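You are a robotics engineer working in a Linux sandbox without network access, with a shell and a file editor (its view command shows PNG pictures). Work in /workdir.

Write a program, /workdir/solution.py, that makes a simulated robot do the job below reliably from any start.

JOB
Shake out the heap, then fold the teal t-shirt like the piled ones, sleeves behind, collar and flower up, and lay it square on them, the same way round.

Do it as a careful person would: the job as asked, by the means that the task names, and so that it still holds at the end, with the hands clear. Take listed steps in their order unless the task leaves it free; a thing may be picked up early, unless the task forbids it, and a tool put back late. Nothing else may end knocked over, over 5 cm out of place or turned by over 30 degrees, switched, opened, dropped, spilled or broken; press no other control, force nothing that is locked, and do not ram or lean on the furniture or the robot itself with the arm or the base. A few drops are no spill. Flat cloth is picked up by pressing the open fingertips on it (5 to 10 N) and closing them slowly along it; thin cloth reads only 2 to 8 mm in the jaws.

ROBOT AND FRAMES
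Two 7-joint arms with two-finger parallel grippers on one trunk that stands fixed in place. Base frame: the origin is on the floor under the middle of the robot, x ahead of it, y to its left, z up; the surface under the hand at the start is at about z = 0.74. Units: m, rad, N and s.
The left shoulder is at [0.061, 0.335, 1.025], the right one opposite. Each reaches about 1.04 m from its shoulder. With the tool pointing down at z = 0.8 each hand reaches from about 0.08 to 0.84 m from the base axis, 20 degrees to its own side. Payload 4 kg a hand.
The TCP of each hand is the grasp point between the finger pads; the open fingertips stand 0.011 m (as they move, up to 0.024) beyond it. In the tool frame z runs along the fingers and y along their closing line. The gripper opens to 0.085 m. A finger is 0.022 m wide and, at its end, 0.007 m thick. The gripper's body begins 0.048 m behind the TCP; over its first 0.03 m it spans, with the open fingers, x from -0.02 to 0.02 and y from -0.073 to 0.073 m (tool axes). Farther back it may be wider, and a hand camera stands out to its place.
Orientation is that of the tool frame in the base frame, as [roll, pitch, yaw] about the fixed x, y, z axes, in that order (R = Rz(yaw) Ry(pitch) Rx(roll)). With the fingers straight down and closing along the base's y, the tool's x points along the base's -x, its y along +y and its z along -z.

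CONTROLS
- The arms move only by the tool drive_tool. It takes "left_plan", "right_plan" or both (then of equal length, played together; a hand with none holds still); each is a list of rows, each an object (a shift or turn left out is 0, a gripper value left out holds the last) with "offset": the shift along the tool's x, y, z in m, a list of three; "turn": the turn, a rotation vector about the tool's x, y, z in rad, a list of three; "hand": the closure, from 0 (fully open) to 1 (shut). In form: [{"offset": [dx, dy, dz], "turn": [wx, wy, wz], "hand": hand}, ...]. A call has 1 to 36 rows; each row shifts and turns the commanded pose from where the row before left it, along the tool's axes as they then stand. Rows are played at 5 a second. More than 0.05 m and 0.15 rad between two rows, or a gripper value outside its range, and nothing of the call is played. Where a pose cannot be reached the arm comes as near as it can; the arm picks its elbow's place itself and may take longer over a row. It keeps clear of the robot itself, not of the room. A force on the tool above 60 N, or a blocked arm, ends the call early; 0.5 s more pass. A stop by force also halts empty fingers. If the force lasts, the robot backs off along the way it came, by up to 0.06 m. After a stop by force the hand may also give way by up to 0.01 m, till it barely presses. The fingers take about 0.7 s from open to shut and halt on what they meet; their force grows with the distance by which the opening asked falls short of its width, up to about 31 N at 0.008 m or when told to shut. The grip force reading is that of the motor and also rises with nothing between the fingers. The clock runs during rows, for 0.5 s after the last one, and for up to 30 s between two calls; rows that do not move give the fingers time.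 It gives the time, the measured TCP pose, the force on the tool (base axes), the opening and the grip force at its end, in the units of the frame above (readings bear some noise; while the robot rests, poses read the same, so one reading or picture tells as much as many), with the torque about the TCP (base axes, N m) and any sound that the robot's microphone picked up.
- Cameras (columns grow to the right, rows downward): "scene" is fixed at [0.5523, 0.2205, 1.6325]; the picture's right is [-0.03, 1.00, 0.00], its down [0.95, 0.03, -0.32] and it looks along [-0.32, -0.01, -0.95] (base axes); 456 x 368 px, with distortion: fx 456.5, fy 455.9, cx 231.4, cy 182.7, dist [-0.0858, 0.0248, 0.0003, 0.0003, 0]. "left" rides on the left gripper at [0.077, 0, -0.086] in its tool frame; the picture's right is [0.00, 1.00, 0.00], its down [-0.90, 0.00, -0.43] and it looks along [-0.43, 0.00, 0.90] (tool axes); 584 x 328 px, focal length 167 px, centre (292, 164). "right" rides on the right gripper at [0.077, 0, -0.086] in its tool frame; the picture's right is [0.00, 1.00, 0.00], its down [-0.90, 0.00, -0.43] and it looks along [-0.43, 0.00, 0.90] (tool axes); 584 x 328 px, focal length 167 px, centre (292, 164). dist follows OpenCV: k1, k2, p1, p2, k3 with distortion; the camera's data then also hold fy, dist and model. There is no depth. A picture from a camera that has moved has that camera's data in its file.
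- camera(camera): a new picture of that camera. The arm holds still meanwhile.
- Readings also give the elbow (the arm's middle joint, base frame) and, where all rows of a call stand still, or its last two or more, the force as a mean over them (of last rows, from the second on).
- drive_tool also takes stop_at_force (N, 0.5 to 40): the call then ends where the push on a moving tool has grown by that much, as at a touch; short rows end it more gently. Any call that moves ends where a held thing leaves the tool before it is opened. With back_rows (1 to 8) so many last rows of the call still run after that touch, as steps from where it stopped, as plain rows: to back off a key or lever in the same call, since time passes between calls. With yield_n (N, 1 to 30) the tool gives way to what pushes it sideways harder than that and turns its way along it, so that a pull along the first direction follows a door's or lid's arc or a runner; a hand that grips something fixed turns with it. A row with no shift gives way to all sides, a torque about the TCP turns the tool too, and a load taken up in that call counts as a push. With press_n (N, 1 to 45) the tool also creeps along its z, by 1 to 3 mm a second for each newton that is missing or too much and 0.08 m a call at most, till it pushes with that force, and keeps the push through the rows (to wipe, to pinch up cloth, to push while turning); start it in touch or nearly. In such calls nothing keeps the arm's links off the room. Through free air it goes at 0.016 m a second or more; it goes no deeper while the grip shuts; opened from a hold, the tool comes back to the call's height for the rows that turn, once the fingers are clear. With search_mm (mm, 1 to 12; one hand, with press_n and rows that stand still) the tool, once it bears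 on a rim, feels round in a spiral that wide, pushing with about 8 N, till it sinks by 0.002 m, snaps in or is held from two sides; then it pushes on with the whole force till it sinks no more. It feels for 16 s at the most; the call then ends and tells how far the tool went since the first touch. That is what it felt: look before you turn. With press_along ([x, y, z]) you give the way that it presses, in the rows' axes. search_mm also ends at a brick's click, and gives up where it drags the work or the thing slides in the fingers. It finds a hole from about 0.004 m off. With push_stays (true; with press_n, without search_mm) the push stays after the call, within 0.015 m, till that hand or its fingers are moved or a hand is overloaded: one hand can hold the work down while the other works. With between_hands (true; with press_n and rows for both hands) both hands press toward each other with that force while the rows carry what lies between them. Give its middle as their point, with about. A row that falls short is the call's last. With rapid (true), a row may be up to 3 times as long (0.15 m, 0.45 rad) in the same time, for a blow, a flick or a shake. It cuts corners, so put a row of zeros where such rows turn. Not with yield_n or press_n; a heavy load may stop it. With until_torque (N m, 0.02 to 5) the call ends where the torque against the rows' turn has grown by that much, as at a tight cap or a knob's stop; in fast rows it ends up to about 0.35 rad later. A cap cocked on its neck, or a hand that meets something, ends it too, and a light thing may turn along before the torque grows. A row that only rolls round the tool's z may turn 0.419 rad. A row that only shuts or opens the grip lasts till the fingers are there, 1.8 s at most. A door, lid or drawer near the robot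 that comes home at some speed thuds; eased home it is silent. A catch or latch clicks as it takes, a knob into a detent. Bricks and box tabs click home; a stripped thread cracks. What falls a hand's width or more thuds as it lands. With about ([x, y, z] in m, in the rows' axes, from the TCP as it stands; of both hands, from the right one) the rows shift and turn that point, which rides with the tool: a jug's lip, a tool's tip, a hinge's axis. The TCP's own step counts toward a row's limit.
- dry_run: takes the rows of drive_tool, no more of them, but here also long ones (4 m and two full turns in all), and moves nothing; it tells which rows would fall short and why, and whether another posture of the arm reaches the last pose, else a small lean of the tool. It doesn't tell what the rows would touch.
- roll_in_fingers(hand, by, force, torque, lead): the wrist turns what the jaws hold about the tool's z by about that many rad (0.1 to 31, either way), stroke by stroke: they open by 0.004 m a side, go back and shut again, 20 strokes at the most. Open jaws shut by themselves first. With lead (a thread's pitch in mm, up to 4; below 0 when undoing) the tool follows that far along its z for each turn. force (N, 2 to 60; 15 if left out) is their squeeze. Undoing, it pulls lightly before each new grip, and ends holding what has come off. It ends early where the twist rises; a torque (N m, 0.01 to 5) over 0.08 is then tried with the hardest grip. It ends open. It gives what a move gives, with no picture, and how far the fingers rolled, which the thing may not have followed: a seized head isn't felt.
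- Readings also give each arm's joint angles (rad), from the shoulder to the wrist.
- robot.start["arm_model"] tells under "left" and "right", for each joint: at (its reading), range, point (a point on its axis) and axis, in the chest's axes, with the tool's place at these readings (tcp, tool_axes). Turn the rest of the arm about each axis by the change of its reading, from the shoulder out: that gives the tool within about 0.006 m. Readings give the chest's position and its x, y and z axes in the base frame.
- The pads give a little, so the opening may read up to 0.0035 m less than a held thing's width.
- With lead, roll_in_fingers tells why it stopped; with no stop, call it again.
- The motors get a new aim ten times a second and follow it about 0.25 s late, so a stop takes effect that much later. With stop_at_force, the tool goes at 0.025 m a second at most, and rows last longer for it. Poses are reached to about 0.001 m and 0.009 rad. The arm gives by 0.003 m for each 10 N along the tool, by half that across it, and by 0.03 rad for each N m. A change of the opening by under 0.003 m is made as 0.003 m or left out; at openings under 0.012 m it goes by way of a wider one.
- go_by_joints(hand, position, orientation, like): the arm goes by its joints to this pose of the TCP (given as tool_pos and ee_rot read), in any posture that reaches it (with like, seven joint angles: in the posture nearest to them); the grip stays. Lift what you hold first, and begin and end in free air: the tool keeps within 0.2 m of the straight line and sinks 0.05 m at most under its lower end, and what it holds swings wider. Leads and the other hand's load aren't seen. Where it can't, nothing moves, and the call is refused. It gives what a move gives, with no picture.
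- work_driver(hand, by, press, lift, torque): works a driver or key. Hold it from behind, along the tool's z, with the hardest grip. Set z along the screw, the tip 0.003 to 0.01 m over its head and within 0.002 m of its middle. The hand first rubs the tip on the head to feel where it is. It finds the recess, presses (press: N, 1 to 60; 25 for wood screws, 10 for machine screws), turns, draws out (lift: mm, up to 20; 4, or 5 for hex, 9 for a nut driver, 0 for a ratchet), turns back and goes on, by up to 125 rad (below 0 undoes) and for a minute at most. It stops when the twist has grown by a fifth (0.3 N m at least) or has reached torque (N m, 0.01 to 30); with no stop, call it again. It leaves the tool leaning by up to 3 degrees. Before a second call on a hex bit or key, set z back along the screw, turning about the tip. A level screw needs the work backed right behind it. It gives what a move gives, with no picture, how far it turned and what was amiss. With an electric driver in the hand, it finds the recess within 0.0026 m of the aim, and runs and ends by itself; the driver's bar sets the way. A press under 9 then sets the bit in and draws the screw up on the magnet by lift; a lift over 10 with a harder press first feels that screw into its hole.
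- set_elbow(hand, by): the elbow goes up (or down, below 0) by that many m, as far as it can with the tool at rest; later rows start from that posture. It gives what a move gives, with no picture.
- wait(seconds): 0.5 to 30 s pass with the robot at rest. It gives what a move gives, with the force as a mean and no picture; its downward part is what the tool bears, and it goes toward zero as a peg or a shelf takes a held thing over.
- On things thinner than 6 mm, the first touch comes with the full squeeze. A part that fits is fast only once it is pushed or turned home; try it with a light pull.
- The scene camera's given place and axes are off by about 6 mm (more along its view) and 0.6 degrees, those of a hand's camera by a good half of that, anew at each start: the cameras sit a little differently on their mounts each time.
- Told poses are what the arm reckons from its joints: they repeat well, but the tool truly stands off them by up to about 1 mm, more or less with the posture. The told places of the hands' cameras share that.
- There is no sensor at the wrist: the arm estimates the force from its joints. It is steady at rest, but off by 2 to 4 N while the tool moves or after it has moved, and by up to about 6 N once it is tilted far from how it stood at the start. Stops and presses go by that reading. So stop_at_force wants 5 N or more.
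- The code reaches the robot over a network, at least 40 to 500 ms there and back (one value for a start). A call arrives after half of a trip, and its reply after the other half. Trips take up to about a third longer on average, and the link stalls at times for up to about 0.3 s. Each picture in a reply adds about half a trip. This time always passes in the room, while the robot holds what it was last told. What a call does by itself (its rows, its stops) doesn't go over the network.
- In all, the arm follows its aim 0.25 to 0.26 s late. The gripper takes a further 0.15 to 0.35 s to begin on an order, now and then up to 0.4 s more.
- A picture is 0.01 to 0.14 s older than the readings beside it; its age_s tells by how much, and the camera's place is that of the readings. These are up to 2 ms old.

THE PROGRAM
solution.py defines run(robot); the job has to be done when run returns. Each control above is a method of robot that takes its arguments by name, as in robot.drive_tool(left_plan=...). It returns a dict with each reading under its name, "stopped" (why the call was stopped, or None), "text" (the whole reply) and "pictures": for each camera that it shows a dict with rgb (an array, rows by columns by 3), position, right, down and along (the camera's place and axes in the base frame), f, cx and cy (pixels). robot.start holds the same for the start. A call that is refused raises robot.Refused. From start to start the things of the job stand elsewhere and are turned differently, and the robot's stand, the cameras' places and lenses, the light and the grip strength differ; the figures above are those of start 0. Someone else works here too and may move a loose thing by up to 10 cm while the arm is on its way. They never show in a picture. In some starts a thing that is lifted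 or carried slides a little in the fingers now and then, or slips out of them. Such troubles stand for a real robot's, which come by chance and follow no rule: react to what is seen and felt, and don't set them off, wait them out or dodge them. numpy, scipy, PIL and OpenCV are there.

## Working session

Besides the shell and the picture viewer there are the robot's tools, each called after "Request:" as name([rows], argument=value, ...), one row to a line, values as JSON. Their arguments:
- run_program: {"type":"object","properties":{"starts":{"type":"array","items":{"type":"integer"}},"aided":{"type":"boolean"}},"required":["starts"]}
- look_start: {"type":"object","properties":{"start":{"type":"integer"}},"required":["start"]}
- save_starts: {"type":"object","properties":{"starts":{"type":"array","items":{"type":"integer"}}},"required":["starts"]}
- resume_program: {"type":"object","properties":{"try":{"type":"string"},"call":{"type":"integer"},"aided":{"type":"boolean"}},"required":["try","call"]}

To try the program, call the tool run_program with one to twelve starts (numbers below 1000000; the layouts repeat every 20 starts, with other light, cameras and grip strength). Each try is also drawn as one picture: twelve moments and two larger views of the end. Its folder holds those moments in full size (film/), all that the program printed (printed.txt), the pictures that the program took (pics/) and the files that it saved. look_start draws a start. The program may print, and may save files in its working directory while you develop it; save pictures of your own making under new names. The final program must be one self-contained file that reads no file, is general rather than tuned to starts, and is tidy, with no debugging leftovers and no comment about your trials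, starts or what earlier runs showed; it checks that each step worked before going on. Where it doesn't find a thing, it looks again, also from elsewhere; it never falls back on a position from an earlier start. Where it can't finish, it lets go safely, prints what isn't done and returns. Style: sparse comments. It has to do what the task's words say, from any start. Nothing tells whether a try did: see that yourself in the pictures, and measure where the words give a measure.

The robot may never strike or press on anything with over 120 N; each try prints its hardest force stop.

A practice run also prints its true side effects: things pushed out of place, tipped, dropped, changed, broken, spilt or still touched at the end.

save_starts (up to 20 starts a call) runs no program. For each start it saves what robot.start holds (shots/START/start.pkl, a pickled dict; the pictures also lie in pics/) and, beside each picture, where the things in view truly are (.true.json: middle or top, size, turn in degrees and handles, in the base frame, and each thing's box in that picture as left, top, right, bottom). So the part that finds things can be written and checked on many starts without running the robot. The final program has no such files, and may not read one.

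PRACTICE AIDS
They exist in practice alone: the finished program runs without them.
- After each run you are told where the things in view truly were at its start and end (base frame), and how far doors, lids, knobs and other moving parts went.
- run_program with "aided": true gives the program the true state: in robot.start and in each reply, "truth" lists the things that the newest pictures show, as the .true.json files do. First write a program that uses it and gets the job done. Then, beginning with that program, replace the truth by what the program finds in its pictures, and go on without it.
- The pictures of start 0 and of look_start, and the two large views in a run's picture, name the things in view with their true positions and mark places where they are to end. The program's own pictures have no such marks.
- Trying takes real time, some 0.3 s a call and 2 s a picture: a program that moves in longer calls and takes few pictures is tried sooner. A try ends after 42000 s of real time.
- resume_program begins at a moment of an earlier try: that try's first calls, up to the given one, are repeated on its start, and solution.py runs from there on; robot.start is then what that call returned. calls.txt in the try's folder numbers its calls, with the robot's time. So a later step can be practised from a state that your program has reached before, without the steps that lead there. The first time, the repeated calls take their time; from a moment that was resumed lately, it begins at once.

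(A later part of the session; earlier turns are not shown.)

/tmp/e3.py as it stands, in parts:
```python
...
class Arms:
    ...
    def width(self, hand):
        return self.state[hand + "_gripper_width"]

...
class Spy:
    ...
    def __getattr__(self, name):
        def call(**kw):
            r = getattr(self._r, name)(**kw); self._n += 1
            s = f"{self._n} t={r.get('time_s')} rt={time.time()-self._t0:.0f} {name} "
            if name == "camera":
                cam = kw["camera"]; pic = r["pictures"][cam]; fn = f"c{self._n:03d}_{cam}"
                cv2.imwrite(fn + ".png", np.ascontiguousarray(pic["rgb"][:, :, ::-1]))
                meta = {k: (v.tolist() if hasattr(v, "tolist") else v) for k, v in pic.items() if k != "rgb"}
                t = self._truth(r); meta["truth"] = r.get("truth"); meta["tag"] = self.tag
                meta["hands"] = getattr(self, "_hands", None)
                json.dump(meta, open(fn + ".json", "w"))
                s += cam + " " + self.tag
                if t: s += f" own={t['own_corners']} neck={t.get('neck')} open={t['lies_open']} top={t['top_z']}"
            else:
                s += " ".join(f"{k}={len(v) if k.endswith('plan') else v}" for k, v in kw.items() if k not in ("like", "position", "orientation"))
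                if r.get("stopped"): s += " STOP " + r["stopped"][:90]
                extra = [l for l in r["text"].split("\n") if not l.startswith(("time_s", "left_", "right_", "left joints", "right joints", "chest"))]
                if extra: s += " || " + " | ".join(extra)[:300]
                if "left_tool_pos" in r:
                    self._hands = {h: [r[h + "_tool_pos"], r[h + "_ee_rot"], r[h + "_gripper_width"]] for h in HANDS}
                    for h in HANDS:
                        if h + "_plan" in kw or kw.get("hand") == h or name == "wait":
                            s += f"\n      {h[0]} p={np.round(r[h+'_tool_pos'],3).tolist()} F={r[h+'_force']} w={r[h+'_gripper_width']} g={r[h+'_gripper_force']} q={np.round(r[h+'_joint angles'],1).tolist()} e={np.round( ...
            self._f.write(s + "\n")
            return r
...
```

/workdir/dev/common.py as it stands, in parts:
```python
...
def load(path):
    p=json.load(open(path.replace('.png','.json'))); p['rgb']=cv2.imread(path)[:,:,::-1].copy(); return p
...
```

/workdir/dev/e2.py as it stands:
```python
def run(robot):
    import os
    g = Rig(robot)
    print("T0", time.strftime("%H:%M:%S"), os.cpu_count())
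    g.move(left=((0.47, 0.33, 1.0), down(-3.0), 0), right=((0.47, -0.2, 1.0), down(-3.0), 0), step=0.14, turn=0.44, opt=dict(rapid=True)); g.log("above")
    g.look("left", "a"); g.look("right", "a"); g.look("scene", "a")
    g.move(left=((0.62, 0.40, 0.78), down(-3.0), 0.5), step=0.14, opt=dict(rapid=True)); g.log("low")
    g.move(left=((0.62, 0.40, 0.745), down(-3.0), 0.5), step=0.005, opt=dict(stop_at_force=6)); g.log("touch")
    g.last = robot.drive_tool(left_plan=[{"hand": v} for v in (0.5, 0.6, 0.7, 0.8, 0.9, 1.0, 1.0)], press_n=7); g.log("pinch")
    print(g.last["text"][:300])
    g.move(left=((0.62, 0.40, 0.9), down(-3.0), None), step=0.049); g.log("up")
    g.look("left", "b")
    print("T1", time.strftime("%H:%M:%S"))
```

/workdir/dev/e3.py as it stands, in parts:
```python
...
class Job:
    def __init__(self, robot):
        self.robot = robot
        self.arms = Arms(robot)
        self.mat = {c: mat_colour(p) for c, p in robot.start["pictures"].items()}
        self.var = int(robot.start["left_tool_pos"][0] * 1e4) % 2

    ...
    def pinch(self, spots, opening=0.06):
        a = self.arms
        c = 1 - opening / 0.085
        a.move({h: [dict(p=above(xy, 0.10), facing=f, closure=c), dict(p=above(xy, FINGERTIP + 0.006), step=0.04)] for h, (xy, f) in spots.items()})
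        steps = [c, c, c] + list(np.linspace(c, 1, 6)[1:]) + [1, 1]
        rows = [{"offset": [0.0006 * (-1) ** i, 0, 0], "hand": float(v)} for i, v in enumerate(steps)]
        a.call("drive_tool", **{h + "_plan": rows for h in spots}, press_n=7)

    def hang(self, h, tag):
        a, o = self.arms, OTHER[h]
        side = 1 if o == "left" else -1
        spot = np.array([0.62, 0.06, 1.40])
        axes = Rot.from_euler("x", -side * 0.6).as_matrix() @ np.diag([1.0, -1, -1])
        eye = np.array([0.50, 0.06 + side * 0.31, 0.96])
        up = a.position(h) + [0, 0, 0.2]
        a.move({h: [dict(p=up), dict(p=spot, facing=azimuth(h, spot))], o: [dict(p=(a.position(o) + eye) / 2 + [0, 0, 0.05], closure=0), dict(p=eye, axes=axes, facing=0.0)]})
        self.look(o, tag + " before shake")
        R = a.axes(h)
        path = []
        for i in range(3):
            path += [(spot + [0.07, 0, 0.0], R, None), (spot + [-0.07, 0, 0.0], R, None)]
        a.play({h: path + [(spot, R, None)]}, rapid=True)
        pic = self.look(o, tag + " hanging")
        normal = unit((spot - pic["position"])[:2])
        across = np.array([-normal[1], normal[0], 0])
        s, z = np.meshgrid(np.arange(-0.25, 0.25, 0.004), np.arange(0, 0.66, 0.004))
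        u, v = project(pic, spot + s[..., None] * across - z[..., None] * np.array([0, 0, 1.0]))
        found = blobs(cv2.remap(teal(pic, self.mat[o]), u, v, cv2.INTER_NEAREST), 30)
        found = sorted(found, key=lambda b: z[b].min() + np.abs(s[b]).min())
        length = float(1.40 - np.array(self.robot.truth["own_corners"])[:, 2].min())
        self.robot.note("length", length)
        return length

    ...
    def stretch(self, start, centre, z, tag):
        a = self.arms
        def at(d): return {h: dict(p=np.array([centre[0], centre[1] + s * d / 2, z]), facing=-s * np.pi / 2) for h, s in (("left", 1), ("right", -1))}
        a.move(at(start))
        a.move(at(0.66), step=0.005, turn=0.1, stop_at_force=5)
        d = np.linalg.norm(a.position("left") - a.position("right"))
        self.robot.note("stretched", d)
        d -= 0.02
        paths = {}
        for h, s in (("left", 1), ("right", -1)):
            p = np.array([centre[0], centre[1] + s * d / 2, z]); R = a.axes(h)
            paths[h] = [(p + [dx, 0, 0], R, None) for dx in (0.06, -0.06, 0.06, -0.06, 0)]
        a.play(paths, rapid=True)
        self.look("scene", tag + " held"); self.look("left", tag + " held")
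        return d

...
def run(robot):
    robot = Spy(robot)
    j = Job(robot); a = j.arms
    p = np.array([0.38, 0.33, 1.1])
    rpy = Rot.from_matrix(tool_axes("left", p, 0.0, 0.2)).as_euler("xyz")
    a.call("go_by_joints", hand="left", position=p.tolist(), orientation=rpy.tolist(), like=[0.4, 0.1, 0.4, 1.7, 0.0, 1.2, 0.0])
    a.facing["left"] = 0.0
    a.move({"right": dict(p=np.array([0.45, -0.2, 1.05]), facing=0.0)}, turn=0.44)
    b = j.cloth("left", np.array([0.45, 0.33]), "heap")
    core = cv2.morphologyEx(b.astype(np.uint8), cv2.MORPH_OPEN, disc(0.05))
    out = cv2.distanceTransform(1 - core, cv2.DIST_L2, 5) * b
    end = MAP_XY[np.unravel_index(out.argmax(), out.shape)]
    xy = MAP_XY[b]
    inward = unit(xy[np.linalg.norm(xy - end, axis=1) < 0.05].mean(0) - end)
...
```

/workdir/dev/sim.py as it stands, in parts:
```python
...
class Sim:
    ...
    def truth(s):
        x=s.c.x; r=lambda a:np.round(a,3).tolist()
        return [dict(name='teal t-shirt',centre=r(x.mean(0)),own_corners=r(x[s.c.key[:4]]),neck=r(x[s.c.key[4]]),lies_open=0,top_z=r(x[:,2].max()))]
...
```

View /tmp/a.png

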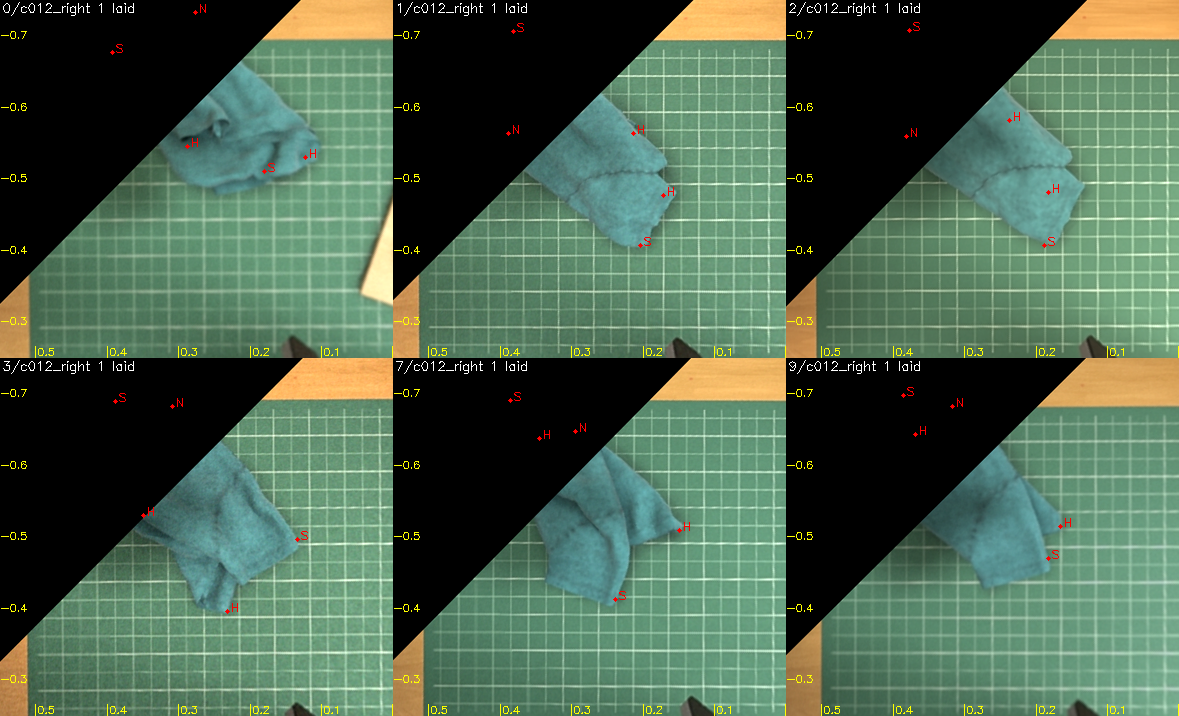

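View /tmp/b.png

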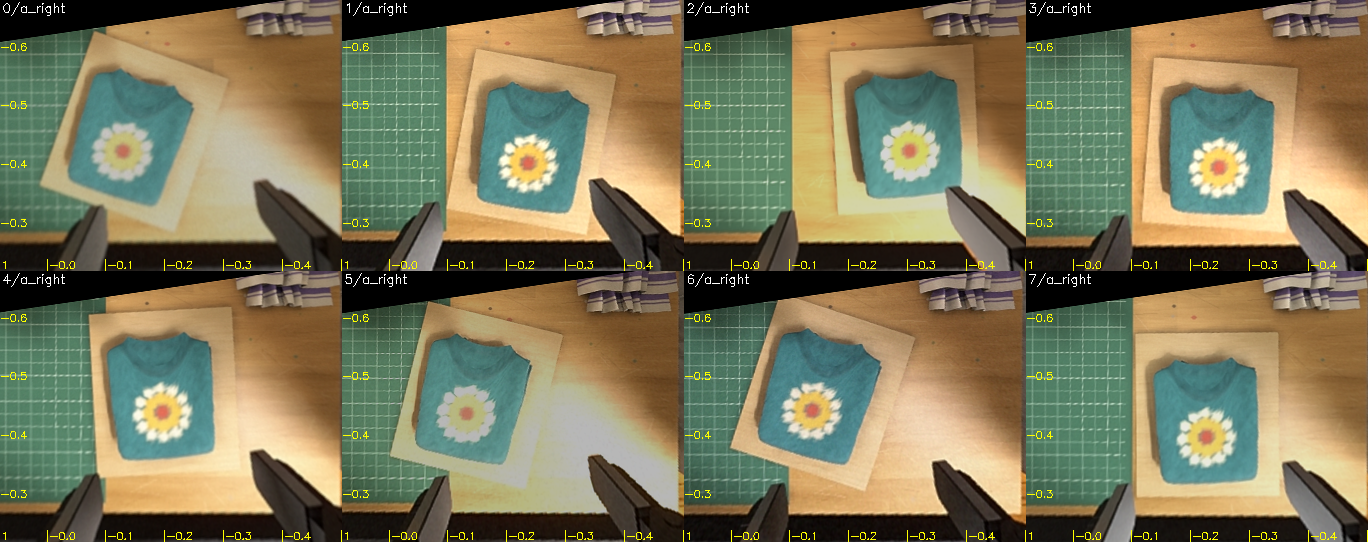

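```bash
mkdir -p /workdir/dev/old && cd /workdir/dev && mv e1.py e2.py e3.py lib0.py fake.py old/ && cp base.py old/ && cat > main.py <<'EOF'
"""Shakes out a heaped t-shirt, folds it like the piled ones and lays it on the pile.

The shirt is hung from one tip, then from pairs of corners, until its hem shows. By the hem it is
laid face down; sides and hem are folded onto its back, and it is turned over onto the pile.
"""
from collections import namedtuple

import cv2
import numpy as np
from scipy import ndimage
from scipy.spatial.transform import Rotation as Rot

TABLE = 0.74
HANDS = ("left", "right")
SIDE = {"left": 1, "right": -1}
SHOULDER = {hand: np.array([0.06, 0.333 * side, 1.025]) for hand, side in SIDE.items()}
WRIST = 0.31
NEAREST, REACH = 0.25, 0.712
FINGERTIP = 0.0243
FULL_OPENING = 0.0852
LEFT_LIMIT = 0.55
BODY_WIDTH, BODY_LENGTH, HEM_TO_FLOWER = 0.305, 0.40, 0.25
CELL = 0.002
MAP_CORNER = np.array([1.0, 0.68])
MAP_SHAPE = (400, 620)

Pose = namedtuple("Pose", "p facing lean")
Grip = namedtuple("Grip", "xy facing lean")


class Setback(Exception):
    """A step did not work; the shirt has to be looked at anew."""


# Geometry

def norm(v):
    return float(np.linalg.norm(v))


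def unit(v):
    return np.asarray(v, float) / max(norm(v), 1e-9)


def heading(v):
    return float(np.arctan2(v[1], v[0]))


def toward(angle):
    return np.array([np.cos(angle), np.sin(angle)])


def wrap(angle, period=2 * np.pi):
    return (angle + period / 2) % period - period / 2


def above(xy, height):
    return np.array([xy[0], xy[1], TABLE + height])


class Frame:
    """Axes on the table: the first runs along `angle`, the second to its left."""

    def __init__(self, origin, angle):
        self.origin, self.angle = np.asarray(origin, float), angle
        self.along, self.across = toward(angle), toward(angle + np.pi / 2)

    def local(self, xy):
        return (xy - self.origin) @ self.along, (xy - self.origin) @ self.across

    def world(self, s, t):
        return self.origin + s * self.along + t * self.across


# Pictures

MAP_XY = (MAP_CORNER - CELL * np.moveaxis(np.indices(MAP_SHAPE), 0, -1)).astype(np.float32)


def to_cell(xy):
    return tuple(np.round((MAP_CORNER - xy) / CELL).astype(int))


def disc(radius):
    size = 2 * int(radius / CELL) + 1
    return cv2.getStructuringElement(cv2.MORPH_ELLIPSE, (size, size))


def project(pic, points):
    d = np.asarray(points, np.float32) - np.asarray(pic["position"], np.float32)
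    x, y, z = (d @ np.asarray(pic[k], np.float32) for k in ("right", "down", "along"))
    ahead = z > 1e-3
    x, y = x / np.maximum(z, 1e-3), y / np.maximum(z, 1e-3)
    if pic.get("dist") is not None:
        k1, k2, p1, p2, k3 = (float(k) for k in pic["dist"])
        r2 = np.minimum(x * x + y * y, 1.0)
        gain = 1 + r2 * (k1 + r2 * (k2 + r2 * k3))
        x, y = (x * gain + 2 * p1 * x * y + p2 * (r2 + 2 * x * x),
                y * gain + 2 * p2 * x * y + p1 * (r2 + 2 * y * y))
    u, v = pic["f"] * x + pic["cx"], pic.get("fy", pic["f"]) * y + pic["cy"]
    return np.where(ahead, u, -1e4).astype(np.float32), np.where(ahead, v, -1e4).astype(np.float32)


def to_map(pic, mask, height):
    """A mask of the picture as seen from straight above, if it lies at this height."""
    u, v = project(pic, np.dstack([MAP_XY, np.full(MAP_SHAPE, TABLE + height, np.float32)]))
    return cv2.remap(mask.astype(np.float32), u, v, cv2.INTER_LINEAR) > 0.5


def chroma(pic):
    light = np.log(cv2.GaussianBlur(pic["rgb"].astype(np.float32), (0, 0), 1.0) + 4)
    return light[..., 2] - light[..., 1], light[..., 1] - light[..., 0]


def mat_colour(pic):
    """The green mat is the colour reference of each camera."""
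    blue, green = chroma(pic)
    mat = (green > 0.22) & (pic["rgb"][..., 1] > 50)
    return float(np.percentile(blue[mat], 35)), float(np.median(green[mat]))


def teal(pic, mat):
    blue, green = chroma(pic)
    mask = ((blue - mat[0] > 0.09) & (green - mat[1] > -0.13)).astype(np.uint8)
    return cv2.morphologyEx(mask, cv2.MORPH_OPEN, np.ones((3, 3), np.uint8))


def blobs(mask, least_area):
    mask = cv2.morphologyEx(mask.astype(np.uint8), cv2.MORPH_CLOSE, np.ones((3, 3), np.uint8))
    count, labels, stats, _ = cv2.connectedComponentsWithStats(mask)
    areas = stats[:, cv2.CC_STAT_AREA] * CELL ** 2
    return [labels == i for i in sorted(range(1, count), key=lambda i: -areas[i]) if areas[i] >= least_area]


class Patch:
    """A piece of teal cloth on the map."""

    def __init__(self, teal_cells):
        self.teal = teal_cells
        self.mask = ndimage.binary_fill_holes(teal_cells)
        self.xy = MAP_XY[self.mask].astype(float)
        self.middle = self.xy.mean(0)

    def inward(self, tip):
        return unit(self.xy[np.linalg.norm(self.xy - tip, axis=1) < 0.05].mean(0) - tip)

    def extreme(self, score):
        return self.xy[score > score.max() - 0.003].mean(0)

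    def tips(self):
        """What stands out of the bulk, the farthest first."""
        core = cv2.morphologyEx(self.mask.astype(np.uint8), cv2.MORPH_OPEN, disc(0.05))
        out = cv2.distanceTransform(1 - core, cv2.DIST_L2, 5)[self.mask] * CELL
        if not core.any():
            out = np.linalg.norm(self.xy - self.middle, axis=1)
        found = []
        while len(found) < 4 and out.max() >= 0:
            found.append(self.xy[out.argmax()])
            out[np.linalg.norm(self.xy - found[-1], axis=1) < 0.07] = -1
        return found


class Pile(Frame):
    """The top shirt of the pile; its first axis points to the collar."""

    def __init__(self, patch, flower, height):
        best = None
        for angle in heading(patch.middle - flower) + np.radians(np.arange(-35, 35, 0.5)):
            s, t = Frame(patch.middle, angle).local(patch.xy[::3])
            low = s < np.percentile(s, 75)
            slack = np.ptp(t) * (np.percentile(s, 75) - s.min()) - 3 * CELL ** 2 * low.sum()
            if best is None or slack < best[0]:
                best = slack, angle
        frame = Frame(patch.middle, best[1])
        s, t = frame.local(patch.xy)
        super().__init__(frame.world((s.min() + s.max()) / 2, (t.min() + t.max()) / 2), best[1])
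        self.length, self.width, self.height, self.flower = np.ptp(s), np.ptp(t), height, flower

    def corners(self, margin=0.0):
        return np.array([self.world(i * (self.length / 2 + margin), j * (self.width / 2 + margin))
                         for i in (-1, 1) for j in (-1, 1)])

    def blank(self, pic, mask):
        u, v = project(pic, [above(xy, z) for xy in self.corners(0.015) for z in (0.0, self.height)])
        if u.min() > -5e3:
            cv2.fillConvexPoly(mask, cv2.convexHull(np.c_[u, v].astype(np.int32)), 0)
        return mask


def flowered(cells):
    """Flat, squarish teal things with a whole flower on them, each with the flower's place."""
    found = []
    for blob in blobs(cells, 0.012):
        patch = Patch(blob)
        holes = blobs(patch.mask & ~patch.teal, 0.004)
        size = cv2.minAreaRect(patch.xy.astype(np.float32))[1]
        if holes and len(patch.xy) * CELL ** 2 > 0.82 * size[0] * size[1]:
            found.append((patch, MAP_XY[holes[0]].mean(0).astype(float)))
    return found


class Body(Frame):
    """The part of a shirt next to its hem, as a rectangle; the first axis runs from hem to collar."""

    def __init__(self, patch, angles, depth=0.16):
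        xy = patch.xy[::3]

        def fit(angle):
            s, t = Frame((0, 0), angle).local(xy)
            hem = np.partition(s, 150)[150] - 150 * 3 * CELL ** 2 / BODY_WIDTH
            zone = (s < hem + depth)
            low, high = np.percentile(t[zone], [5, 95])
            low, high = low - (high - low) / 18, high + (high - low) / 18
            inside = (zone & (s > hem) & (t > low) & (t < high)).sum()
            return inside / (zone.sum() + depth * (high - low) / (3 * CELL ** 2) - inside), angle, hem, low, high

        coarse = max(fit(angle) for angle in angles)[1]
        self.match, angle, hem, low, high = max(fit(coarse + d) for d in np.radians(np.arange(-3, 3.1, 0.5)))
        super().__init__(Frame((0, 0), angle).world(hem, (low + high) / 2), angle)
        self.patch, self.width = patch, high - low
        self.s, self.t = self.local(patch.xy)
        self.length = self.s[np.abs(self.t) < 0.08].max()

    def face_up(self):
        spot = np.linalg.norm(MAP_XY - self.world(HEM_TO_FLOWER, 0), axis=2) < 0.04
        return self.patch.teal[spot].mean() < 0.6

    def side_at(self, s, side):
        return side * (side * self.t[np.abs(self.s - s) < 0.008]).max()

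    def hem_at(self, t):
        return self.s[np.abs(self.t - t) < 0.008].min()

    def corner(self, side):
        return self.patch.extreme(np.where(self.s < 0.12, side * self.t - self.s, -1.0))


# Arms

def lean_turn(lean):
    return Rot.from_rotvec([-lean[1], lean[0], 0.0])


def tool_axes(pose):
    """Fingers down, camera on the side `facing`, the wrist leaning by the vector `lean`."""
    return (lean_turn(pose.lean) * Rot.from_euler("z", pose.facing)).as_matrix() @ np.diag([1.0, -1.0, -1.0])


def azimuth(hand, xy):
    return heading(np.asarray(xy)[:2] - SHOULDER[hand][:2])


def wrist_span(hand, p, lean):
    angle = norm(lean)
    return norm(p + WRIST * np.append(np.sin(angle) * unit(lean), np.cos(angle)) - SHOULDER[hand])


def easy_lean(hand, p):
    return -toward(azimuth(hand, p)) * np.clip((p[2] - 0.98) * 2.8, 0.0, 1.2)


def reachable(hand, pose):
    lean, nudge = np.asarray(pose.lean, float), 0.02 * toward(azimuth(hand, pose.p))
    while wrist_span(hand, pose.p, lean) > REACH and norm(lean - nudge) < 1.6:
        lean = lean - nudge
    while wrist_span(hand, pose.p, lean) < NEAREST and norm(lean + nudge) < 1.6:
        lean = lean + nudge
    return pose._replace(lean=lean)


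def easy_facing(hand, xy, angle):
    """Of the two equal ways to set the jaws, the one nearer the middle of the wrist's range."""
    return azimuth(hand, xy) + wrap(angle - azimuth(hand, xy), np.pi)


def plan_grip(hand, xy, facing, lean=(0.0, 0.0)):
    """The grip nearest the wished one that the arm reaches with both fingertips on the table."""
    wished = float(np.dot(lean, toward(facing)))
    options = [(abs(tilt - wished) + abs(swing), facing + swing, tilt)
               for swing in np.arange(-15, 16) * 0.1 for tilt in wished + np.arange(-16, 17) * 0.05]
    for _, angle, tilt in sorted(options):
        if NEAREST <= wrist_span(hand, above(xy, FINGERTIP), tilt * toward(angle)) <= REACH:
            return Grip(np.asarray(xy, float), angle, tilt * toward(angle))
    raise Setback(f"the {hand} hand cannot reach the cloth")


class Arms:
    def __init__(self, robot):
        self.robot, self.state, self.pose = robot, robot.start, {}
        for hand in HANDS:
            self.read_pose(hand)

    def read_pose(self, hand):
        p = np.array(self.state[hand + "_tool_pos"], float)
        axes = Rot.from_euler("xyz", self.state[hand + "_ee_rot"]).as_matrix()
        lean = unit(-axes[:2, 2]) * np.arccos(np.clip(-axes[2, 2], -1, 1))
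        near = azimuth(hand, p) - SIDE[hand] * self.state[hand + "_joint angles"][6]
        if hand in self.pose:
            near = self.pose[hand].facing
        self.pose[hand] = Pose(p, near + wrap(heading(lean_turn(lean).inv().apply(axes[:, 0])) - near), lean)

    def holds(self, hand):
        return 0.0015 < self.state[hand + "_gripper_width"] < 0.03

    def call(self, control, **arguments):
        self.state = getattr(self.robot, control)(**arguments)
        return not self.state["stopped"]

    def go_by_joints(self, hand, pose, like):
        rpy = Rot.from_matrix(tool_axes(pose)).as_euler("xyz")
        self.call("go_by_joints", hand=hand, position=pose.p.tolist(), orientation=rpy.tolist(), like=like)
        self.pose[hand] = pose
        self.read_pose(hand)

    def settle(self):
        self.call("wait", seconds=0.5)
        for hand in HANDS:
            self.read_pose(hand)

    def play(self, rows, **options):
        """rows: for each row, hand -> (pose, opening or None). True if all of them were played."""
        for first in range(0, len(rows), 36):
            plans, rapid = {}, False
            for row in rows[first:first + 36]:
                for hand, (pose, opening) in row.items():
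                    axes = tool_axes(self.pose[hand])
                    offset = axes.T @ (pose.p - self.pose[hand].p)
                    turn = Rot.from_matrix(axes.T @ tool_axes(pose)).as_rotvec()
                    entry = {"offset": offset.tolist(), "turn": turn.tolist()}
                    if opening is not None:
                        entry["hand"] = float(np.clip(1 - opening / FULL_OPENING, 0, 1))
                    plans.setdefault(hand + "_plan", []).append(entry)
                    rapid = rapid or norm(offset) > 0.0499 or norm(turn) > 0.1499
                    self.pose[hand] = pose
            done = self.call("drive_tool", **plans, **options, **({"rapid": True} if rapid else {}))
            for hand in rows[0]:
                if not done or "press_n" in options or norm(self.state[hand + "_tool_pos"] - self.pose[hand].p) > 0.015:
                    self.read_pose(hand)
            if not done:
                return False
        return True

    def move(self, *legs, turn=0.24, **options):
        """Each leg maps hands to a dict of p, facing, lean, opening and step (metres a row)."""
        now = {hand: self.pose[hand] for hand in HANDS if any(hand in leg for leg in legs)}
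        rows = []
        for leg in legs:
            goal, count = dict(now), 1
            for hand, way in leg.items():
                p = np.asarray(way.get("p", now[hand].p), float)
                lean = way.get("lean", easy_lean(hand, p) if "p" in way else now[hand].lean)
                goal[hand] = reachable(hand, Pose(p, way.get("facing", now[hand].facing), lean))
                swing = np.hypot(goal[hand].facing - now[hand].facing, norm(goal[hand].lean - now[hand].lean))
                count = max(count, int(np.ceil(max(norm(p - now[hand].p) / way.get("step", 0.07), swing / turn))))
            for k in range(1, count + 1):
                rows.append({hand: (reachable(hand, Pose(*(a + (b - a) * k / count for a, b in zip(pose, goal[hand])))),
                                    leg.get(hand, {}).get("opening")) for hand, pose in now.items()})
            now = goal
        return self.play(rows, **options)

    def line(self):
        """Middle, heading from the right hand to the left, and distance of the two hands."""
        left, right = self.pose["left"].p, self.pose["right"].p
        return (left + right) / 2, np.pi / 2 + wrap(heading(left - right) - np.pi / 2), norm(left - right)


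class Hold:
    """Both hands on a level line, each keeping its facing relative to that line."""

    def __init__(self, arms, spread=None):
        _, self.angle, self.span = arms.line()
        self.twist = {hand: np.pi * round((arms.pose[hand].facing - self.angle) / np.pi) for hand in HANDS}
        self.spread = spread

    def at(self, xy, height, angle=None, **more):
        self.angle = self.angle if angle is None else angle
        leg = {}
        for hand, side in SIDE.items():
            out = side * toward(self.angle)
            leg[hand] = dict(p=above(xy + out * self.span / 2, height), facing=self.angle + self.twist[hand], **more)
            if self.spread is not None:
                leg[hand]["lean"] = self.spread * out
        return leg

    def swing(self, start, end, heights, angle, **more):
        count = max(1, int(np.ceil(abs(angle - self.angle) / 0.22)))
        steps = (np.linspace(a, b, count + 1)[1:] for a, b in ((start, end), heights, (self.angle, angle)))
        return [self.at(xy, height, turned, **more) for xy, height, turned in zip(*steps)]


def line_grips(spots, end_spots, end_angle, spread=0.0):
    """Grips that close across the line between the hands and keep the wrists in range until the end."""
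    angle = np.pi / 2 + wrap(heading(spots["left"] - spots["right"]) - np.pi / 2)
    grips = {}
    for hand, side in SIDE.items():
        twist = min((-np.pi, 0.0, np.pi), key=lambda d: max(abs(angle + d - azimuth(hand, spots[hand])),
                                                            abs(end_angle + d - azimuth(hand, end_spots[hand]))))
        grips[hand] = plan_grip(hand, spots[hand], angle + twist, side * spread * toward(angle))
    return grips


# The job

SURVEY = Pose(np.array([0.30, 0.30, 1.13]), 0.0, np.array([-0.44, 0.0]))
WAITING = Pose(np.array([0.42, -0.06, 1.04]), 0.3, np.array([-0.2, -0.1]))
JAWS = 0.046
INSET = 0.016


class Job:
    def __init__(self, robot):
        self.robot, self.arms = robot, Arms(robot)
        self.mat, self.pile, self.patch = {}, None, None

    # Looking

    def look(self, camera):
        pic = self.robot.camera(camera=camera)["pictures"][camera]
        if camera not in self.mat:
            self.mat[camera] = mat_colour(pic)
        return pic, teal(pic, self.mat[camera])

    def get_ready(self):
        arms = self.arms
        for hand, pose, like in (("right", WAITING, [0.6, 0.3, 0.0, 1.6, 0.0, 1.1, -0.3]),
                                 ("left", SURVEY, [0.3, -0.1, 0.3, 1.8, 0.0, 1.0, 0.0])):
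            if abs(arms.pose[hand].facing - azimuth(hand, arms.pose[hand].p)) > 2.0:
                arms.go_by_joints(hand, pose, like)
        arms.move({"left": dict(SURVEY._asdict(), opening=FULL_OPENING),
                   "right": dict(WAITING._asdict(), opening=FULL_OPENING)})
        for hand in HANDS:
            self.look(hand)

    def flower_ray(self, xy, height):
        self.arms.move({"right": dict(p=above(xy - (0.07, 0.0), 0.30), facing=0.0, lean=(-0.3, 0.0))})
        pic, mask = self.look("right")
        found = flowered(to_map(pic, mask, height))
        if not found:
            return None
        patch, flower = min(found, key=lambda f: norm(f[1] - xy))
        return pic, patch, flower

    def find_pile(self):
        """The pile's height comes from two views of its flower, its outline from straight above."""
        height = 0.05
        for y in (-0.08, -0.35, 0.1):
            first = self.flower_ray(np.array([0.44, y]), height)
            if first is None:
                continue
            aside = first[2] + (0.0, -0.2 if y > first[2][1] else 0.2)
            second = self.flower_ray(aside, height)
            if second is None:
                continue
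            slopes = [(flower - np.array(pic["position"])[:2]) / (pic["position"][2] - TABLE - height)
                      for pic, _, flower in (first, second)]
            gap = slopes[0] - slopes[1]
            height += float((first[2] - second[2]) @ gap / (gap @ gap))
            top = self.flower_ray(second[1].middle, height)
            if top is not None:
                self.pile = Pile(top[1], top[2], height)
                log("pile", self.pile.origin, np.degrees(self.pile.angle), self.pile.length, self.pile.width, height)
                return
        raise Setback("the pile was not found")

    def survey(self):
        arms = self.arms
        rise = {hand: dict(p=np.append(pose.p[:2], max(pose.p[2], TABLE + 0.14)), lean=pose.lean)
                for hand, pose in arms.pose.items()}
        arms.move(rise, {"left": dict(SURVEY._asdict(), opening=FULL_OPENING),
                         "right": dict(WAITING._asdict(), opening=FULL_OPENING)})
        arms.settle()
        for camera in ("left", "right"):
            pic, mask = self.look(camera)
            found = blobs(to_map(pic, self.pile.blank(pic, mask), 0.006), 0.008)
            if found:
                self.patch = Patch(found[0])
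                return self.patch
        raise Setback("the shirt was not found")

    def drift(self, hand, xy):
        """How far the cloth round xy lies from where it was seen before, by a look from close by."""
        pic, mask = self.look(hand)
        now = ndimage.binary_fill_holes(to_map(pic, self.pile.blank(pic, mask), 0.006))
        (i, j), half, most = to_cell(xy), 20, 6
        before, now = (np.pad(m, half + most).astype(np.float32) for m in (self.patch.mask, now))
        window = before[i + most:i + most + 2 * half + 1, j + most:j + most + 2 * half + 1]
        size = 2 * (half + most) + 1
        misfit = cv2.matchTemplate(now[i:i + size, j:j + size], window, cv2.TM_SQDIFF) / window.size
        shifts = np.moveaxis(np.indices(misfit.shape), 0, -1) - most
        best = np.unravel_index((misfit + 0.0006 * (shifts ** 2).sum(2)).argmin(), misfit.shape)
        log("drift", hand, -CELL * shifts[best], float(misfit[best]))
        if misfit[best] > 0.2:
            raise Setback("the shirt has moved")
        return -CELL * shifts[best]

    # Handling

    def pinch(self, grips, jaws=None):
        """Presses the open fingertips on the cloth and closes them along it."""
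        arms, jaws = self.arms, jaws or JAWS

        def over(grip, height, **more):
            tilt = norm(grip.lean)
            up = np.append(np.sin(tilt) * unit(grip.lean), np.cos(tilt))
            p = above(grip.xy, height + 0.011 * np.sin(tilt)) + FINGERTIP * up
            return dict(p=p, facing=grip.facing, lean=grip.lean, **more)

        arms.move({hand: over(grip, 0.11, opening=jaws) for hand, grip in grips.items()})
        grips = {hand: grip._replace(xy=grip.xy + self.drift(hand, grip.xy)) for hand, grip in grips.items()}
        todo = dict(grips)
        for feel in (False, True, True):
            def leg(height, **more):
                return {hand: over(grip, height, **more) for hand, grip in todo.items()}

            if feel:
                arms.move(leg(0.03, opening=jaws + 0.012), leg(0.03), leg(0.031), leg(0.03), leg(0.002, step=0.015))
                closing = np.r_[np.full(2, jaws + 0.012), np.linspace(jaws, 0, 5), 0, 0]
                arms.play([{hand: (arms.pose[hand]._replace(p=arms.pose[hand].p + (0.0006 * (k % 2), 0, 0)), opening)
                            for hand in todo} for k, opening in enumerate(closing)], press_n=7)
            else:
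                closing = [(-0.0042, 1), (-0.0042, 0.75), (-0.004, 0.5), (-0.0036, 0.25), (-0.003, 0), (-0.0026, 0),
                           (-0.0022, 0)]
                arms.move(leg(0.012, step=0.04), *(leg(height, opening=part * jaws) for height, part in closing))
            todo = {hand: grip for hand, grip in todo.items() if not arms.holds(hand)}
            if not todo:
                return grips
        raise Setback("the cloth could not be pinched")

    def carry(self, *legs, hands=HANDS, **options):
        done = self.arms.move(*legs, **options)
        if not all(self.arms.holds(hand) for hand in hands):
            raise Setback("the cloth slipped out")
        if not done and "stop_at_force" not in options:
            raise Setback("a move was stopped")

    def let_go(self, opening=0.036):
        """Opens the jaws a little and backs out along the fingers."""
        arms = self.arms

        def back(distance, **more):
            return {hand: dict(p=pose.p - distance * tool_axes(pose)[:, 2], lean=pose.lean, **more)
                    for hand, pose in arms.pose.items()}

        arms.move(*(back(0.0005 * k, opening=opening) for k in range(1, 5)), back(0.06, step=0.03))

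    def put_down(self):
        """Lowers whatever is still held onto the middle of the mat."""
        arms = self.arms
        holding = [hand for hand in HANDS if arms.holds(hand)]
        if len(holding) == 1 and arms.pose[holding[0]].p[2] > TABLE + 0.15:
            hand, other = holding[0], HANDS[holding[0] == "left"]
            rest = SURVEY._replace(p=np.array([0.33, 0.52, 1.13])) if other == "left" else WAITING
            arms.move({other: dict(p=arms.pose[other].p + (0, 0, 0.08), opening=FULL_OPENING)}, {other: rest._asdict()})
            arms.move({hand: dict(p=above((0.50, 0.26), 0.45))}, {hand: dict(p=above((0.44, 0.24), 0.12))})
        self.let_go(FULL_OPENING)

    def stretch(self, hold, xy, height):
        slack = hold.span
        hold.span = min(slack + 0.3, 0.60)
        self.carry(hold.at(xy, height, step=0.005), turn=0.1, stop_at_force=5)
        hold.span = max(self.arms.line()[2] - 0.018, slack - 0.01)
        log("stretched", slack, hold.span)

    def tip_grip(self, hand, tip):
        inward = self.patch.inward(tip)
        return plan_grip(hand, tip + 0.022 * inward, easy_facing(hand, tip, heading(inward)))

    # Unfolding

    def shake_out(self, choice):
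        """The left hand shakes the shirt by one tip and lays it out; the right takes the far end."""
        arms = self.arms
        tips = self.patch.tips()
        grip = self.pinch({"left": self.tip_grip("left", tips[choice % len(tips)])}, 0.056)["left"]
        start, end = np.array([0.43, self.free_side() + 0.04]), np.array([0.68, 0.52])
        way = unit(end - start)
        shakes = [{"left": dict(p=above(start + (0.05, 0.08) + 0.065 * sign * way, 0.57), step=0.14)}
                  for sign in (1, -1, 1, -1)]
        self.carry({"left": dict(p=above(grip.xy, 0.25)), "right": dict(p=np.array([0.40, -0.2, 1.04]))},
                   {"left": dict(p=above(start + (0.05, 0.08), 0.57), facing=heading(way))}, *shakes,
                   {"left": dict(p=above(start, 0.52))}, hands=["left"])
        self.carry({"left": dict(p=above(start + 0.25 * way, 0.24)), "right": dict(facing=heading(way))},
                   {"left": dict(p=above(end, 0.12), step=0.06),
                    "right": dict(p=above(start - 0.02 * way, 0.25), lean=-0.3 * way, opening=0.056)}, hands=["left"])
        pic, mask = self.look("right")
        found = blobs(to_map(pic, self.pile.blank(pic, mask), 0.006), 0.004)
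        if not found:
            raise Setback("the shirt's far end was not found")
        self.patch = Patch(found[0])
        tip = self.patch.extreme(np.linalg.norm(self.patch.xy - end, axis=1) * (self.patch.xy @ way < end @ way))
        tip = aid_tip(self, tip)
        self.pinch({"right": self.tip_grip("right", tip)}, 0.056)
        self.spread()

    def free_side(self):
        """The y from which on the table is clear of the pile and its board."""
        return max(self.pile.corners()[:, 1].max() + 0.10, 0.02)

    def spread(self):
        """Stretches and shakes what both hands hold, and draws it out on the table toward the robot."""
        hold, middle = Hold(self.arms), self.arms.line()[0][:2]
        hold.span -= 0.02
        spot = np.array([0.60, 0.26])
        self.carry(hold.at(middle, 0.2), *hold.swing(middle, spot, (0.2, 0.44), np.pi / 2))
        self.stretch(hold, spot, 0.44)
        y = min(self.free_side() - 0.02 + hold.span / 2, LEFT_LIMIT - hold.span / 2)
        self.carry(*(hold.at(np.array([x, y]), z, step=0.12) for x, z in ((0.66, 0.47), (0.56, 0.44), (0.70, 0.42))),
                   *(hold.at(np.array([x, y]), z, step=step)
                     for x, z, step in ((0.70, 0.34, 0.06), (0.42, 0.07, 0.06), (0.30, 0.032, 0.04))))
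        self.chord = [self.arms.pose[hand].p[:2] for hand in HANDS]
        self.let_go(0.05)

    def next_corners(self):
        """Takes the corner that trailed farthest, and the end of the held edge opposite it."""
        patch = self.patch
        frame = Frame(np.mean(self.chord, axis=0), heading(self.chord[0] - self.chord[1]) - np.pi / 2)
        s, t = frame.local(patch.xy)
        deep = patch.extreme(np.where(s > 0.6 * s.max(), s + 0.3 * np.abs(t), 0.0))
        side = -np.sign(frame.local(deep)[1])
        end = patch.extreme(side * t - 0.3 * s)
        tips = (end, deep) if side > 0 else (deep, end)
        self.pinch({hand: self.tip_grip(hand, tip) for hand, tip in zip(HANDS, tips)}, 0.056)
        self.spread()

    def lay_by_hem(self, body):
        """Hangs the shirt from its hem and lays it face down, the hem toward the pile."""
        face_up = aid_face(self, body.face_up())
        spots = []
        for side in (1, -1):
            t = body.local(body.corner(side))[1] - side * 0.024
            spots.append(body.world(body.hem_at(t) + INSET, t))
        across = wrap(heading(spots[0] - spots[1]) - np.pi / 2)
        first_is_left = abs(across) < np.pi / 2 if abs(abs(across) - np.pi / 2) > 0.3 else face_up
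        spots = dict(zip(HANDS, spots if first_is_left else spots[::-1]))
        left_far = first_is_left == face_up
        angle = 0.1 if left_far else np.pi - 0.15
        log("hem", "face up" if face_up else "face down", "left far" if left_far else "left near")
        frame = Frame((0.525, self.free_side()), np.pi / 2 + wrap(angle, np.pi))
        ends = {hand: frame.world(0.2, 0) + side * 0.13 * toward(angle) for hand, side in SIDE.items()}
        self.pinch(line_grips(spots, ends, angle))
        hold, middle = Hold(self.arms), self.arms.line()[0][:2]
        spot = np.array([0.53, 0.24])
        self.carry(hold.at(middle + 0.06 * body.along, 0.14),
                   *hold.swing(middle + 0.06 * body.along, spot, (0.14, 0.47), np.pi / 2))
        self.stretch(hold, spot, 0.47)
        run = min(0.47, (LEFT_LIMIT - 0.02 if left_far else 0.48) - frame.origin[1])
        self.carry(*hold.swing(spot, frame.world(0.2, 0), (0.47, 0.47), angle), hold.at(frame.world(run, 0), 0.43))
        self.carry(*(hold.at(frame.world(s, 0), z, step=step)
                     for s, z, step in ((run - 0.02, 0.38, 0.05), (0.07, 0.06, 0.06), (INSET, 0.03, 0.03))))
        self.let_go()
        return frame.angle

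    def flatten(self):
        expected, pairs, shakes = aid_expected(self), 0, 0
        for _ in range(10):
            try:
                patch = self.survey()
                body = None if expected is None else Body(patch, expected + np.radians(np.arange(-36, 37, 3)))
                if body:
                    log("body", body.match, body.width, body.length, np.degrees(body.angle), body.origin, body.face_up())
                if body and body.match > 0.86 and 0.82 < body.width / BODY_WIDTH < 1.12:
                    if self.lies_ready(body):
                        return body
                    self.chord = None
                    expected = self.lay_by_hem(body)
                    continue
                if expected is not None and self.chord is not None and pairs < 3:
                    pairs += 1
                    self.next_corners()
                else:
                    pairs, shakes = 0, shakes + 1
                    self.shake_out(shakes - 1)
                expected = np.pi
            except Setback as setback:
                log("setback", setback)
                self.put_down()
                expected = None
        raise Setback("the shirt could not be laid flat")

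    def lies_ready(self, body):
        return (body.length > 0.92 * BODY_LENGTH and body.width > 0.93 * BODY_WIDTH and not body.face_up()
                and abs(wrap(body.angle - np.pi / 2)) < 0.45)

    # Folding

    def fold_over(self, grips, shifts, rolls, rise=0.33):
        """Carries each grip by its shift in a flat arc, tipping the wrist the same way."""
        start = {hand: self.arms.pose[hand] for hand in grips}
        legs = []
        for angle in np.linspace(0, np.pi, 9)[1:]:
            part = (1 - np.cos(angle)) / 2
            legs.append({hand: dict(p=above(grips[hand].xy + part * shifts[hand], FINGERTIP + 0.018 * angle / np.pi
                                            + rise * norm(shifts[hand]) * np.sin(angle)),
                                    lean=pose.lean + rolls[hand] * unit(shifts[hand]) * angle / np.pi, step=0.04)
                         for hand, pose in start.items()})
        self.carry(*legs, turn=0.14)
        self.let_go(0.03)

    def fold_side(self, body, side, line):
        """Folds sleeve and side over the line that runs at `line` beside the body's axis."""
        sleeve = body.local(body.patch.extreme(np.where(body.s > 0.2, side * body.t + 0.2 * body.s, -1.0)))
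        hem = body.hem_at(body.side_at(0.04, side) - side * 0.025) + 0.022
        places = {"left": (sleeve[0], sleeve[1] - side * 0.026), "right": (hem, body.side_at(hem, side) - side * INSET)}
        grips, shifts = {}, {}
        for hand, (s, t) in places.items():
            xy = body.world(s, t)
            grips[hand] = plan_grip(hand, xy, easy_facing(hand, xy, body.angle))
            shifts[hand] = (2 * (line - t) - side * OVER) * body.across
        log("side", side, places, shifts)
        self.fold_over(self.pinch(grips), shifts, {"left": ROLL, "right": ROLL})

    def end_grips(self, body, end_spots, end_angle):
        """Grips across the near edge of a face-down strip; the left hand takes what will be its left."""
        offset = body.width / 2 - 0.024
        spots = {hand: body.world(body.hem_at(-side * offset) + INSET, -side * offset) for hand, side in SIDE.items()}
        return line_grips(spots, end_spots or spots, end_angle, 0.22)

    def fold(self, body):
        half = self.pile.width / 2
        near = np.radians(np.arange(-9, 10, 3))
        axis, angle = body.origin, body.angle
        for side in (-1, 1):
            self.fold_side(body, side, body.local(axis)[1] + side * half)
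            body = Body(self.survey(), angle + near)
            log("after side", body.match, body.width, body.length, np.degrees(body.angle), body.origin)
        shift = 2 * (body.length - self.pile.length - INSET) * body.along
        grips = self.pinch(self.end_grips(body, None, body.angle - np.pi / 2))
        self.fold_over(grips, {hand: shift for hand in HANDS}, {hand: 0.0 for hand in HANDS})
        body = Body(self.survey(), angle + near)
        log("after hem", body.match, body.width, body.length, np.degrees(body.angle), body.origin)
        return body

    def place(self, packet):
        pile = self.pile
        angle = pile.angle + np.pi / 2
        ends = {hand: pile.world(0, side * 0.07) for hand, side in SIDE.items()}
        self.pinch(self.end_grips(packet, ends, angle))
        hold, middle = Hold(self.arms, 0.22), self.arms.line()[0][:2]
        top = pile.height + packet.length + 0.05
        over, start = middle + 0.45 * packet.length * packet.along, pile.world(pile.length / 2 + 0.04, 0)
        self.carry(hold.at(middle + 0.03 * packet.along, 0.08, step=0.03), hold.at(over, top, step=0.045),
                   *hold.swing(over, start, (top, top), angle, step=0.045), turn=0.14)
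        self.look("scene"), self.look("left")
        end = INSET - packet.length / 2
        self.carry(hold.at(pile.world(pile.length / 2 + 0.02, 0), top - 0.05, step=0.03),
                   hold.at(pile.world(end + 0.04, 0), pile.height + 0.065, step=0.04),
                   hold.at(pile.world(end, 0), pile.height + 0.036, step=0.02))
        self.let_go()
        self.arms.move({"left": dict(p=self.arms.pose["left"].p + (0, 0.08, 0.1)),
                        "right": dict(p=self.arms.pose["right"].p + (0, -0.05, 0.1))}, {"left": SURVEY._asdict()})
        self.flower_ray(pile.origin, pile.height + 0.025)
        self.look("left")

    def run(self):
        self.get_ready()
        self.find_pile()
        self.place(self.fold(self.flatten()))


def run(robot):
    job = Job(robot)
    try:
        job.run()
    except Setback as setback:
        job.put_down()
        print("Not done:", setback)
EOF
cat > dbg.py <<'EOF'


import json, time, sys, traceback
class Enough(Exception): pass
class Spy:
    """Development wrapper: logs every call to log.txt."""
    def __init__(self, robot):
        self._r = robot; self.start = robot.start; self.Refused = robot.Refused
        self._n = 0; self._t0 = time.time(); self._f = open("log.txt", "a", buffering=1); self.truth = None; self.t = 0
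        self._truth(robot.start)
    def note(self, *a):
        def fmt(x):
            if isinstance(x, dict): return "{" + ", ".join(f"{k}: {fmt(v)}" for k, v in x.items()) + "}"
            if isinstance(x, (np.ndarray, float, np.floating, tuple)): return str(np.round(np.asarray(x, float), 3).tolist())
            return str(x)
        self._f.write("# " + " ".join(fmt(x) for x in a) + "\n")
    def _truth(self, r):
        for t in r.get("truth", []) or []:
            if t["name"] == "teal t-shirt": self.truth = t; return t
    def __getattr__(self, name):
        def call(**kw):
            if time.time() - self._t0 > OPT.get("real", 1e9): raise Enough()
            f = sys._getframe(1); names = []
            while f and len(names) < 9: names.append(f.f_code.co_name); f = f.f_back
            tag = "/".join([n for n in names if n not in ("call", "play", "move", "look", "carry", "run", "main_run", "<dictcomp>", "<module>", "flatten", "<listcomp>", "<genexpr>")][:3][::-1])
            r = getattr(self._r, name)(**kw); self._n += 1; self.t = r.get("time_s") or self.t
            s = f"{self._n} t={self.t} rt={time.time()-self._t0:.0f} [{tag}] {name} "
            if name == "camera":
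                cam = kw["camera"]; pic = r["pictures"][cam]; fn = f"c{self._n:03d}_{cam}"
                cv2.imwrite(fn + ".png", np.ascontiguousarray(pic["rgb"][:, :, ::-1]))
                meta = {k: (v.tolist() if hasattr(v, "tolist") else v) for k, v in pic.items() if k != "rgb"}
                t = self._truth(r); meta["truth"] = r.get("truth"); meta["tag"] = tag
                meta["hands"] = self.__dict__.get("_hands")
                json.dump(meta, open(fn + ".json", "w"))
                s += cam
                if t: s += f" own={t['own_corners']} neck={t.get('neck')} open={t['lies_open']} top={t['top_z']}"
            else:
                s += " ".join(f"{k}={len(v) if k.endswith('plan') else v}" for k, v in kw.items() if k not in ("like", "position", "orientation"))
                if r.get("stopped"): s += " STOP " + r["stopped"][:110]
                extra = [l for l in r["text"].split("\n") if l and not l.startswith(("time_s", "left_", "right_", "left joints", "right joints", "chest", "stopped"))]
                if extra: s += " || " + " | ".join(extra)[:400]
                if "left_tool_pos" in r:
                    self._hands = {h: [r[h + "_tool_pos"], r[h + "_ee_rot"], r[h + "_gripper_width"]] for h in HANDS}
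                    for h in HANDS:
                        if h + "_plan" in kw or kw.get("hand") == h:
                            want = JOB[0].arms.pose[h] if JOB else None
                            err = ""
                            if want is not None and name == "drive_tool":
                                da = Rot.from_matrix(tool_axes(want).T @ Rot.from_euler("xyz", r[h + "_ee_rot"]).as_matrix()).magnitude()
                                err = f" err={np.round(1000*(r[h+'_tool_pos']-want.p)).astype(int).tolist()},{da:.2f}"
                            s += f"\n      {h[0]} p={np.round(r[h+'_tool_pos'],3).tolist()}{err} F={r[h+'_force']} w={r[h+'_gripper_width']} g={r[h+'_gripper_force']} q={np.round(r[h+'_joint angles'],1).tolist()} e={np.round(r[h+'_elbow'],2).tolist()}"
            self._f.write(s + "\n")
            return r
        return call
SPY, JOB, OPT = [], [], {}
OVER, ROLL = 0.01, 0.6
def log(*a): SPY[0].note(*a)
def aid_tip(job, tip):
    if OPT.get("aid_tip"):
        own = np.array(job.robot.truth["own_corners"])[2:, :2]
        s = max(own, key=lambda p: norm(p - job.arms.pose["left"].p[:2]))
        near = np.linalg.norm(job.patch.xy - s, axis=1) < 0.025
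        out = -job.patch.inward(s)
        return job.patch.extreme(np.where(near, job.patch.xy @ out, -9))
    return tip
def aid_face(job, face): return face
def aid_expected(job): return OPT.get("expected")
def run(robot):
    spy = Spy(robot); SPY[:] = [spy]
    key = tuple(np.round(robot.start["left_tool_pos"][:2], 3).tolist())
    OPT.clear(); OPT.update(VARIANTS.get("all", {})); OPT.update(VARIANTS.get(STARTS.get(key), {}))
    globals().update({k: v for k, v in OPT.items() if k.isupper()})
    log("options", STARTS.get(key), str(OPT))
    job = Job(spy); JOB[:] = [job]
    try:
        OPT.get("main", Job.run)(job)
    except Setback as e:
        log("NOT DONE", e); print("Not done:", e)
    except Enough:
        log("ENOUGH"); print("time cap")
    except Exception:
        log(traceback.format_exc()); print(traceback.format_exc()[-400:])
EOF
cat > build.py <<'EOF'
import sys, pickle, glob, numpy as np
# build.py variants.py out
starts={}
for f in glob.glob('/workdir/shots/*/start.pkl'):
    s=pickle.load(open(f,'rb')); starts[tuple(np.round(s['left_tool_pos'][:2],3).tolist())]=int(f.split('/')[-2])
src=open('/workdir/dev/main.py').read()+open('/workdir/dev/dbg.py').read()+f"STARTS = {starts}\n"+open(sys.argv[1]).read()
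open(sys.argv[2] if len(sys.argv)>2 else '/workdir/solution.py','w').write(src)
print(len(starts),'starts known')
EOF
echo 'VARIANTS = {}' > v0.py; python3 build.py v0.py /tmp/sol.py
```

```text
19 starts known
```

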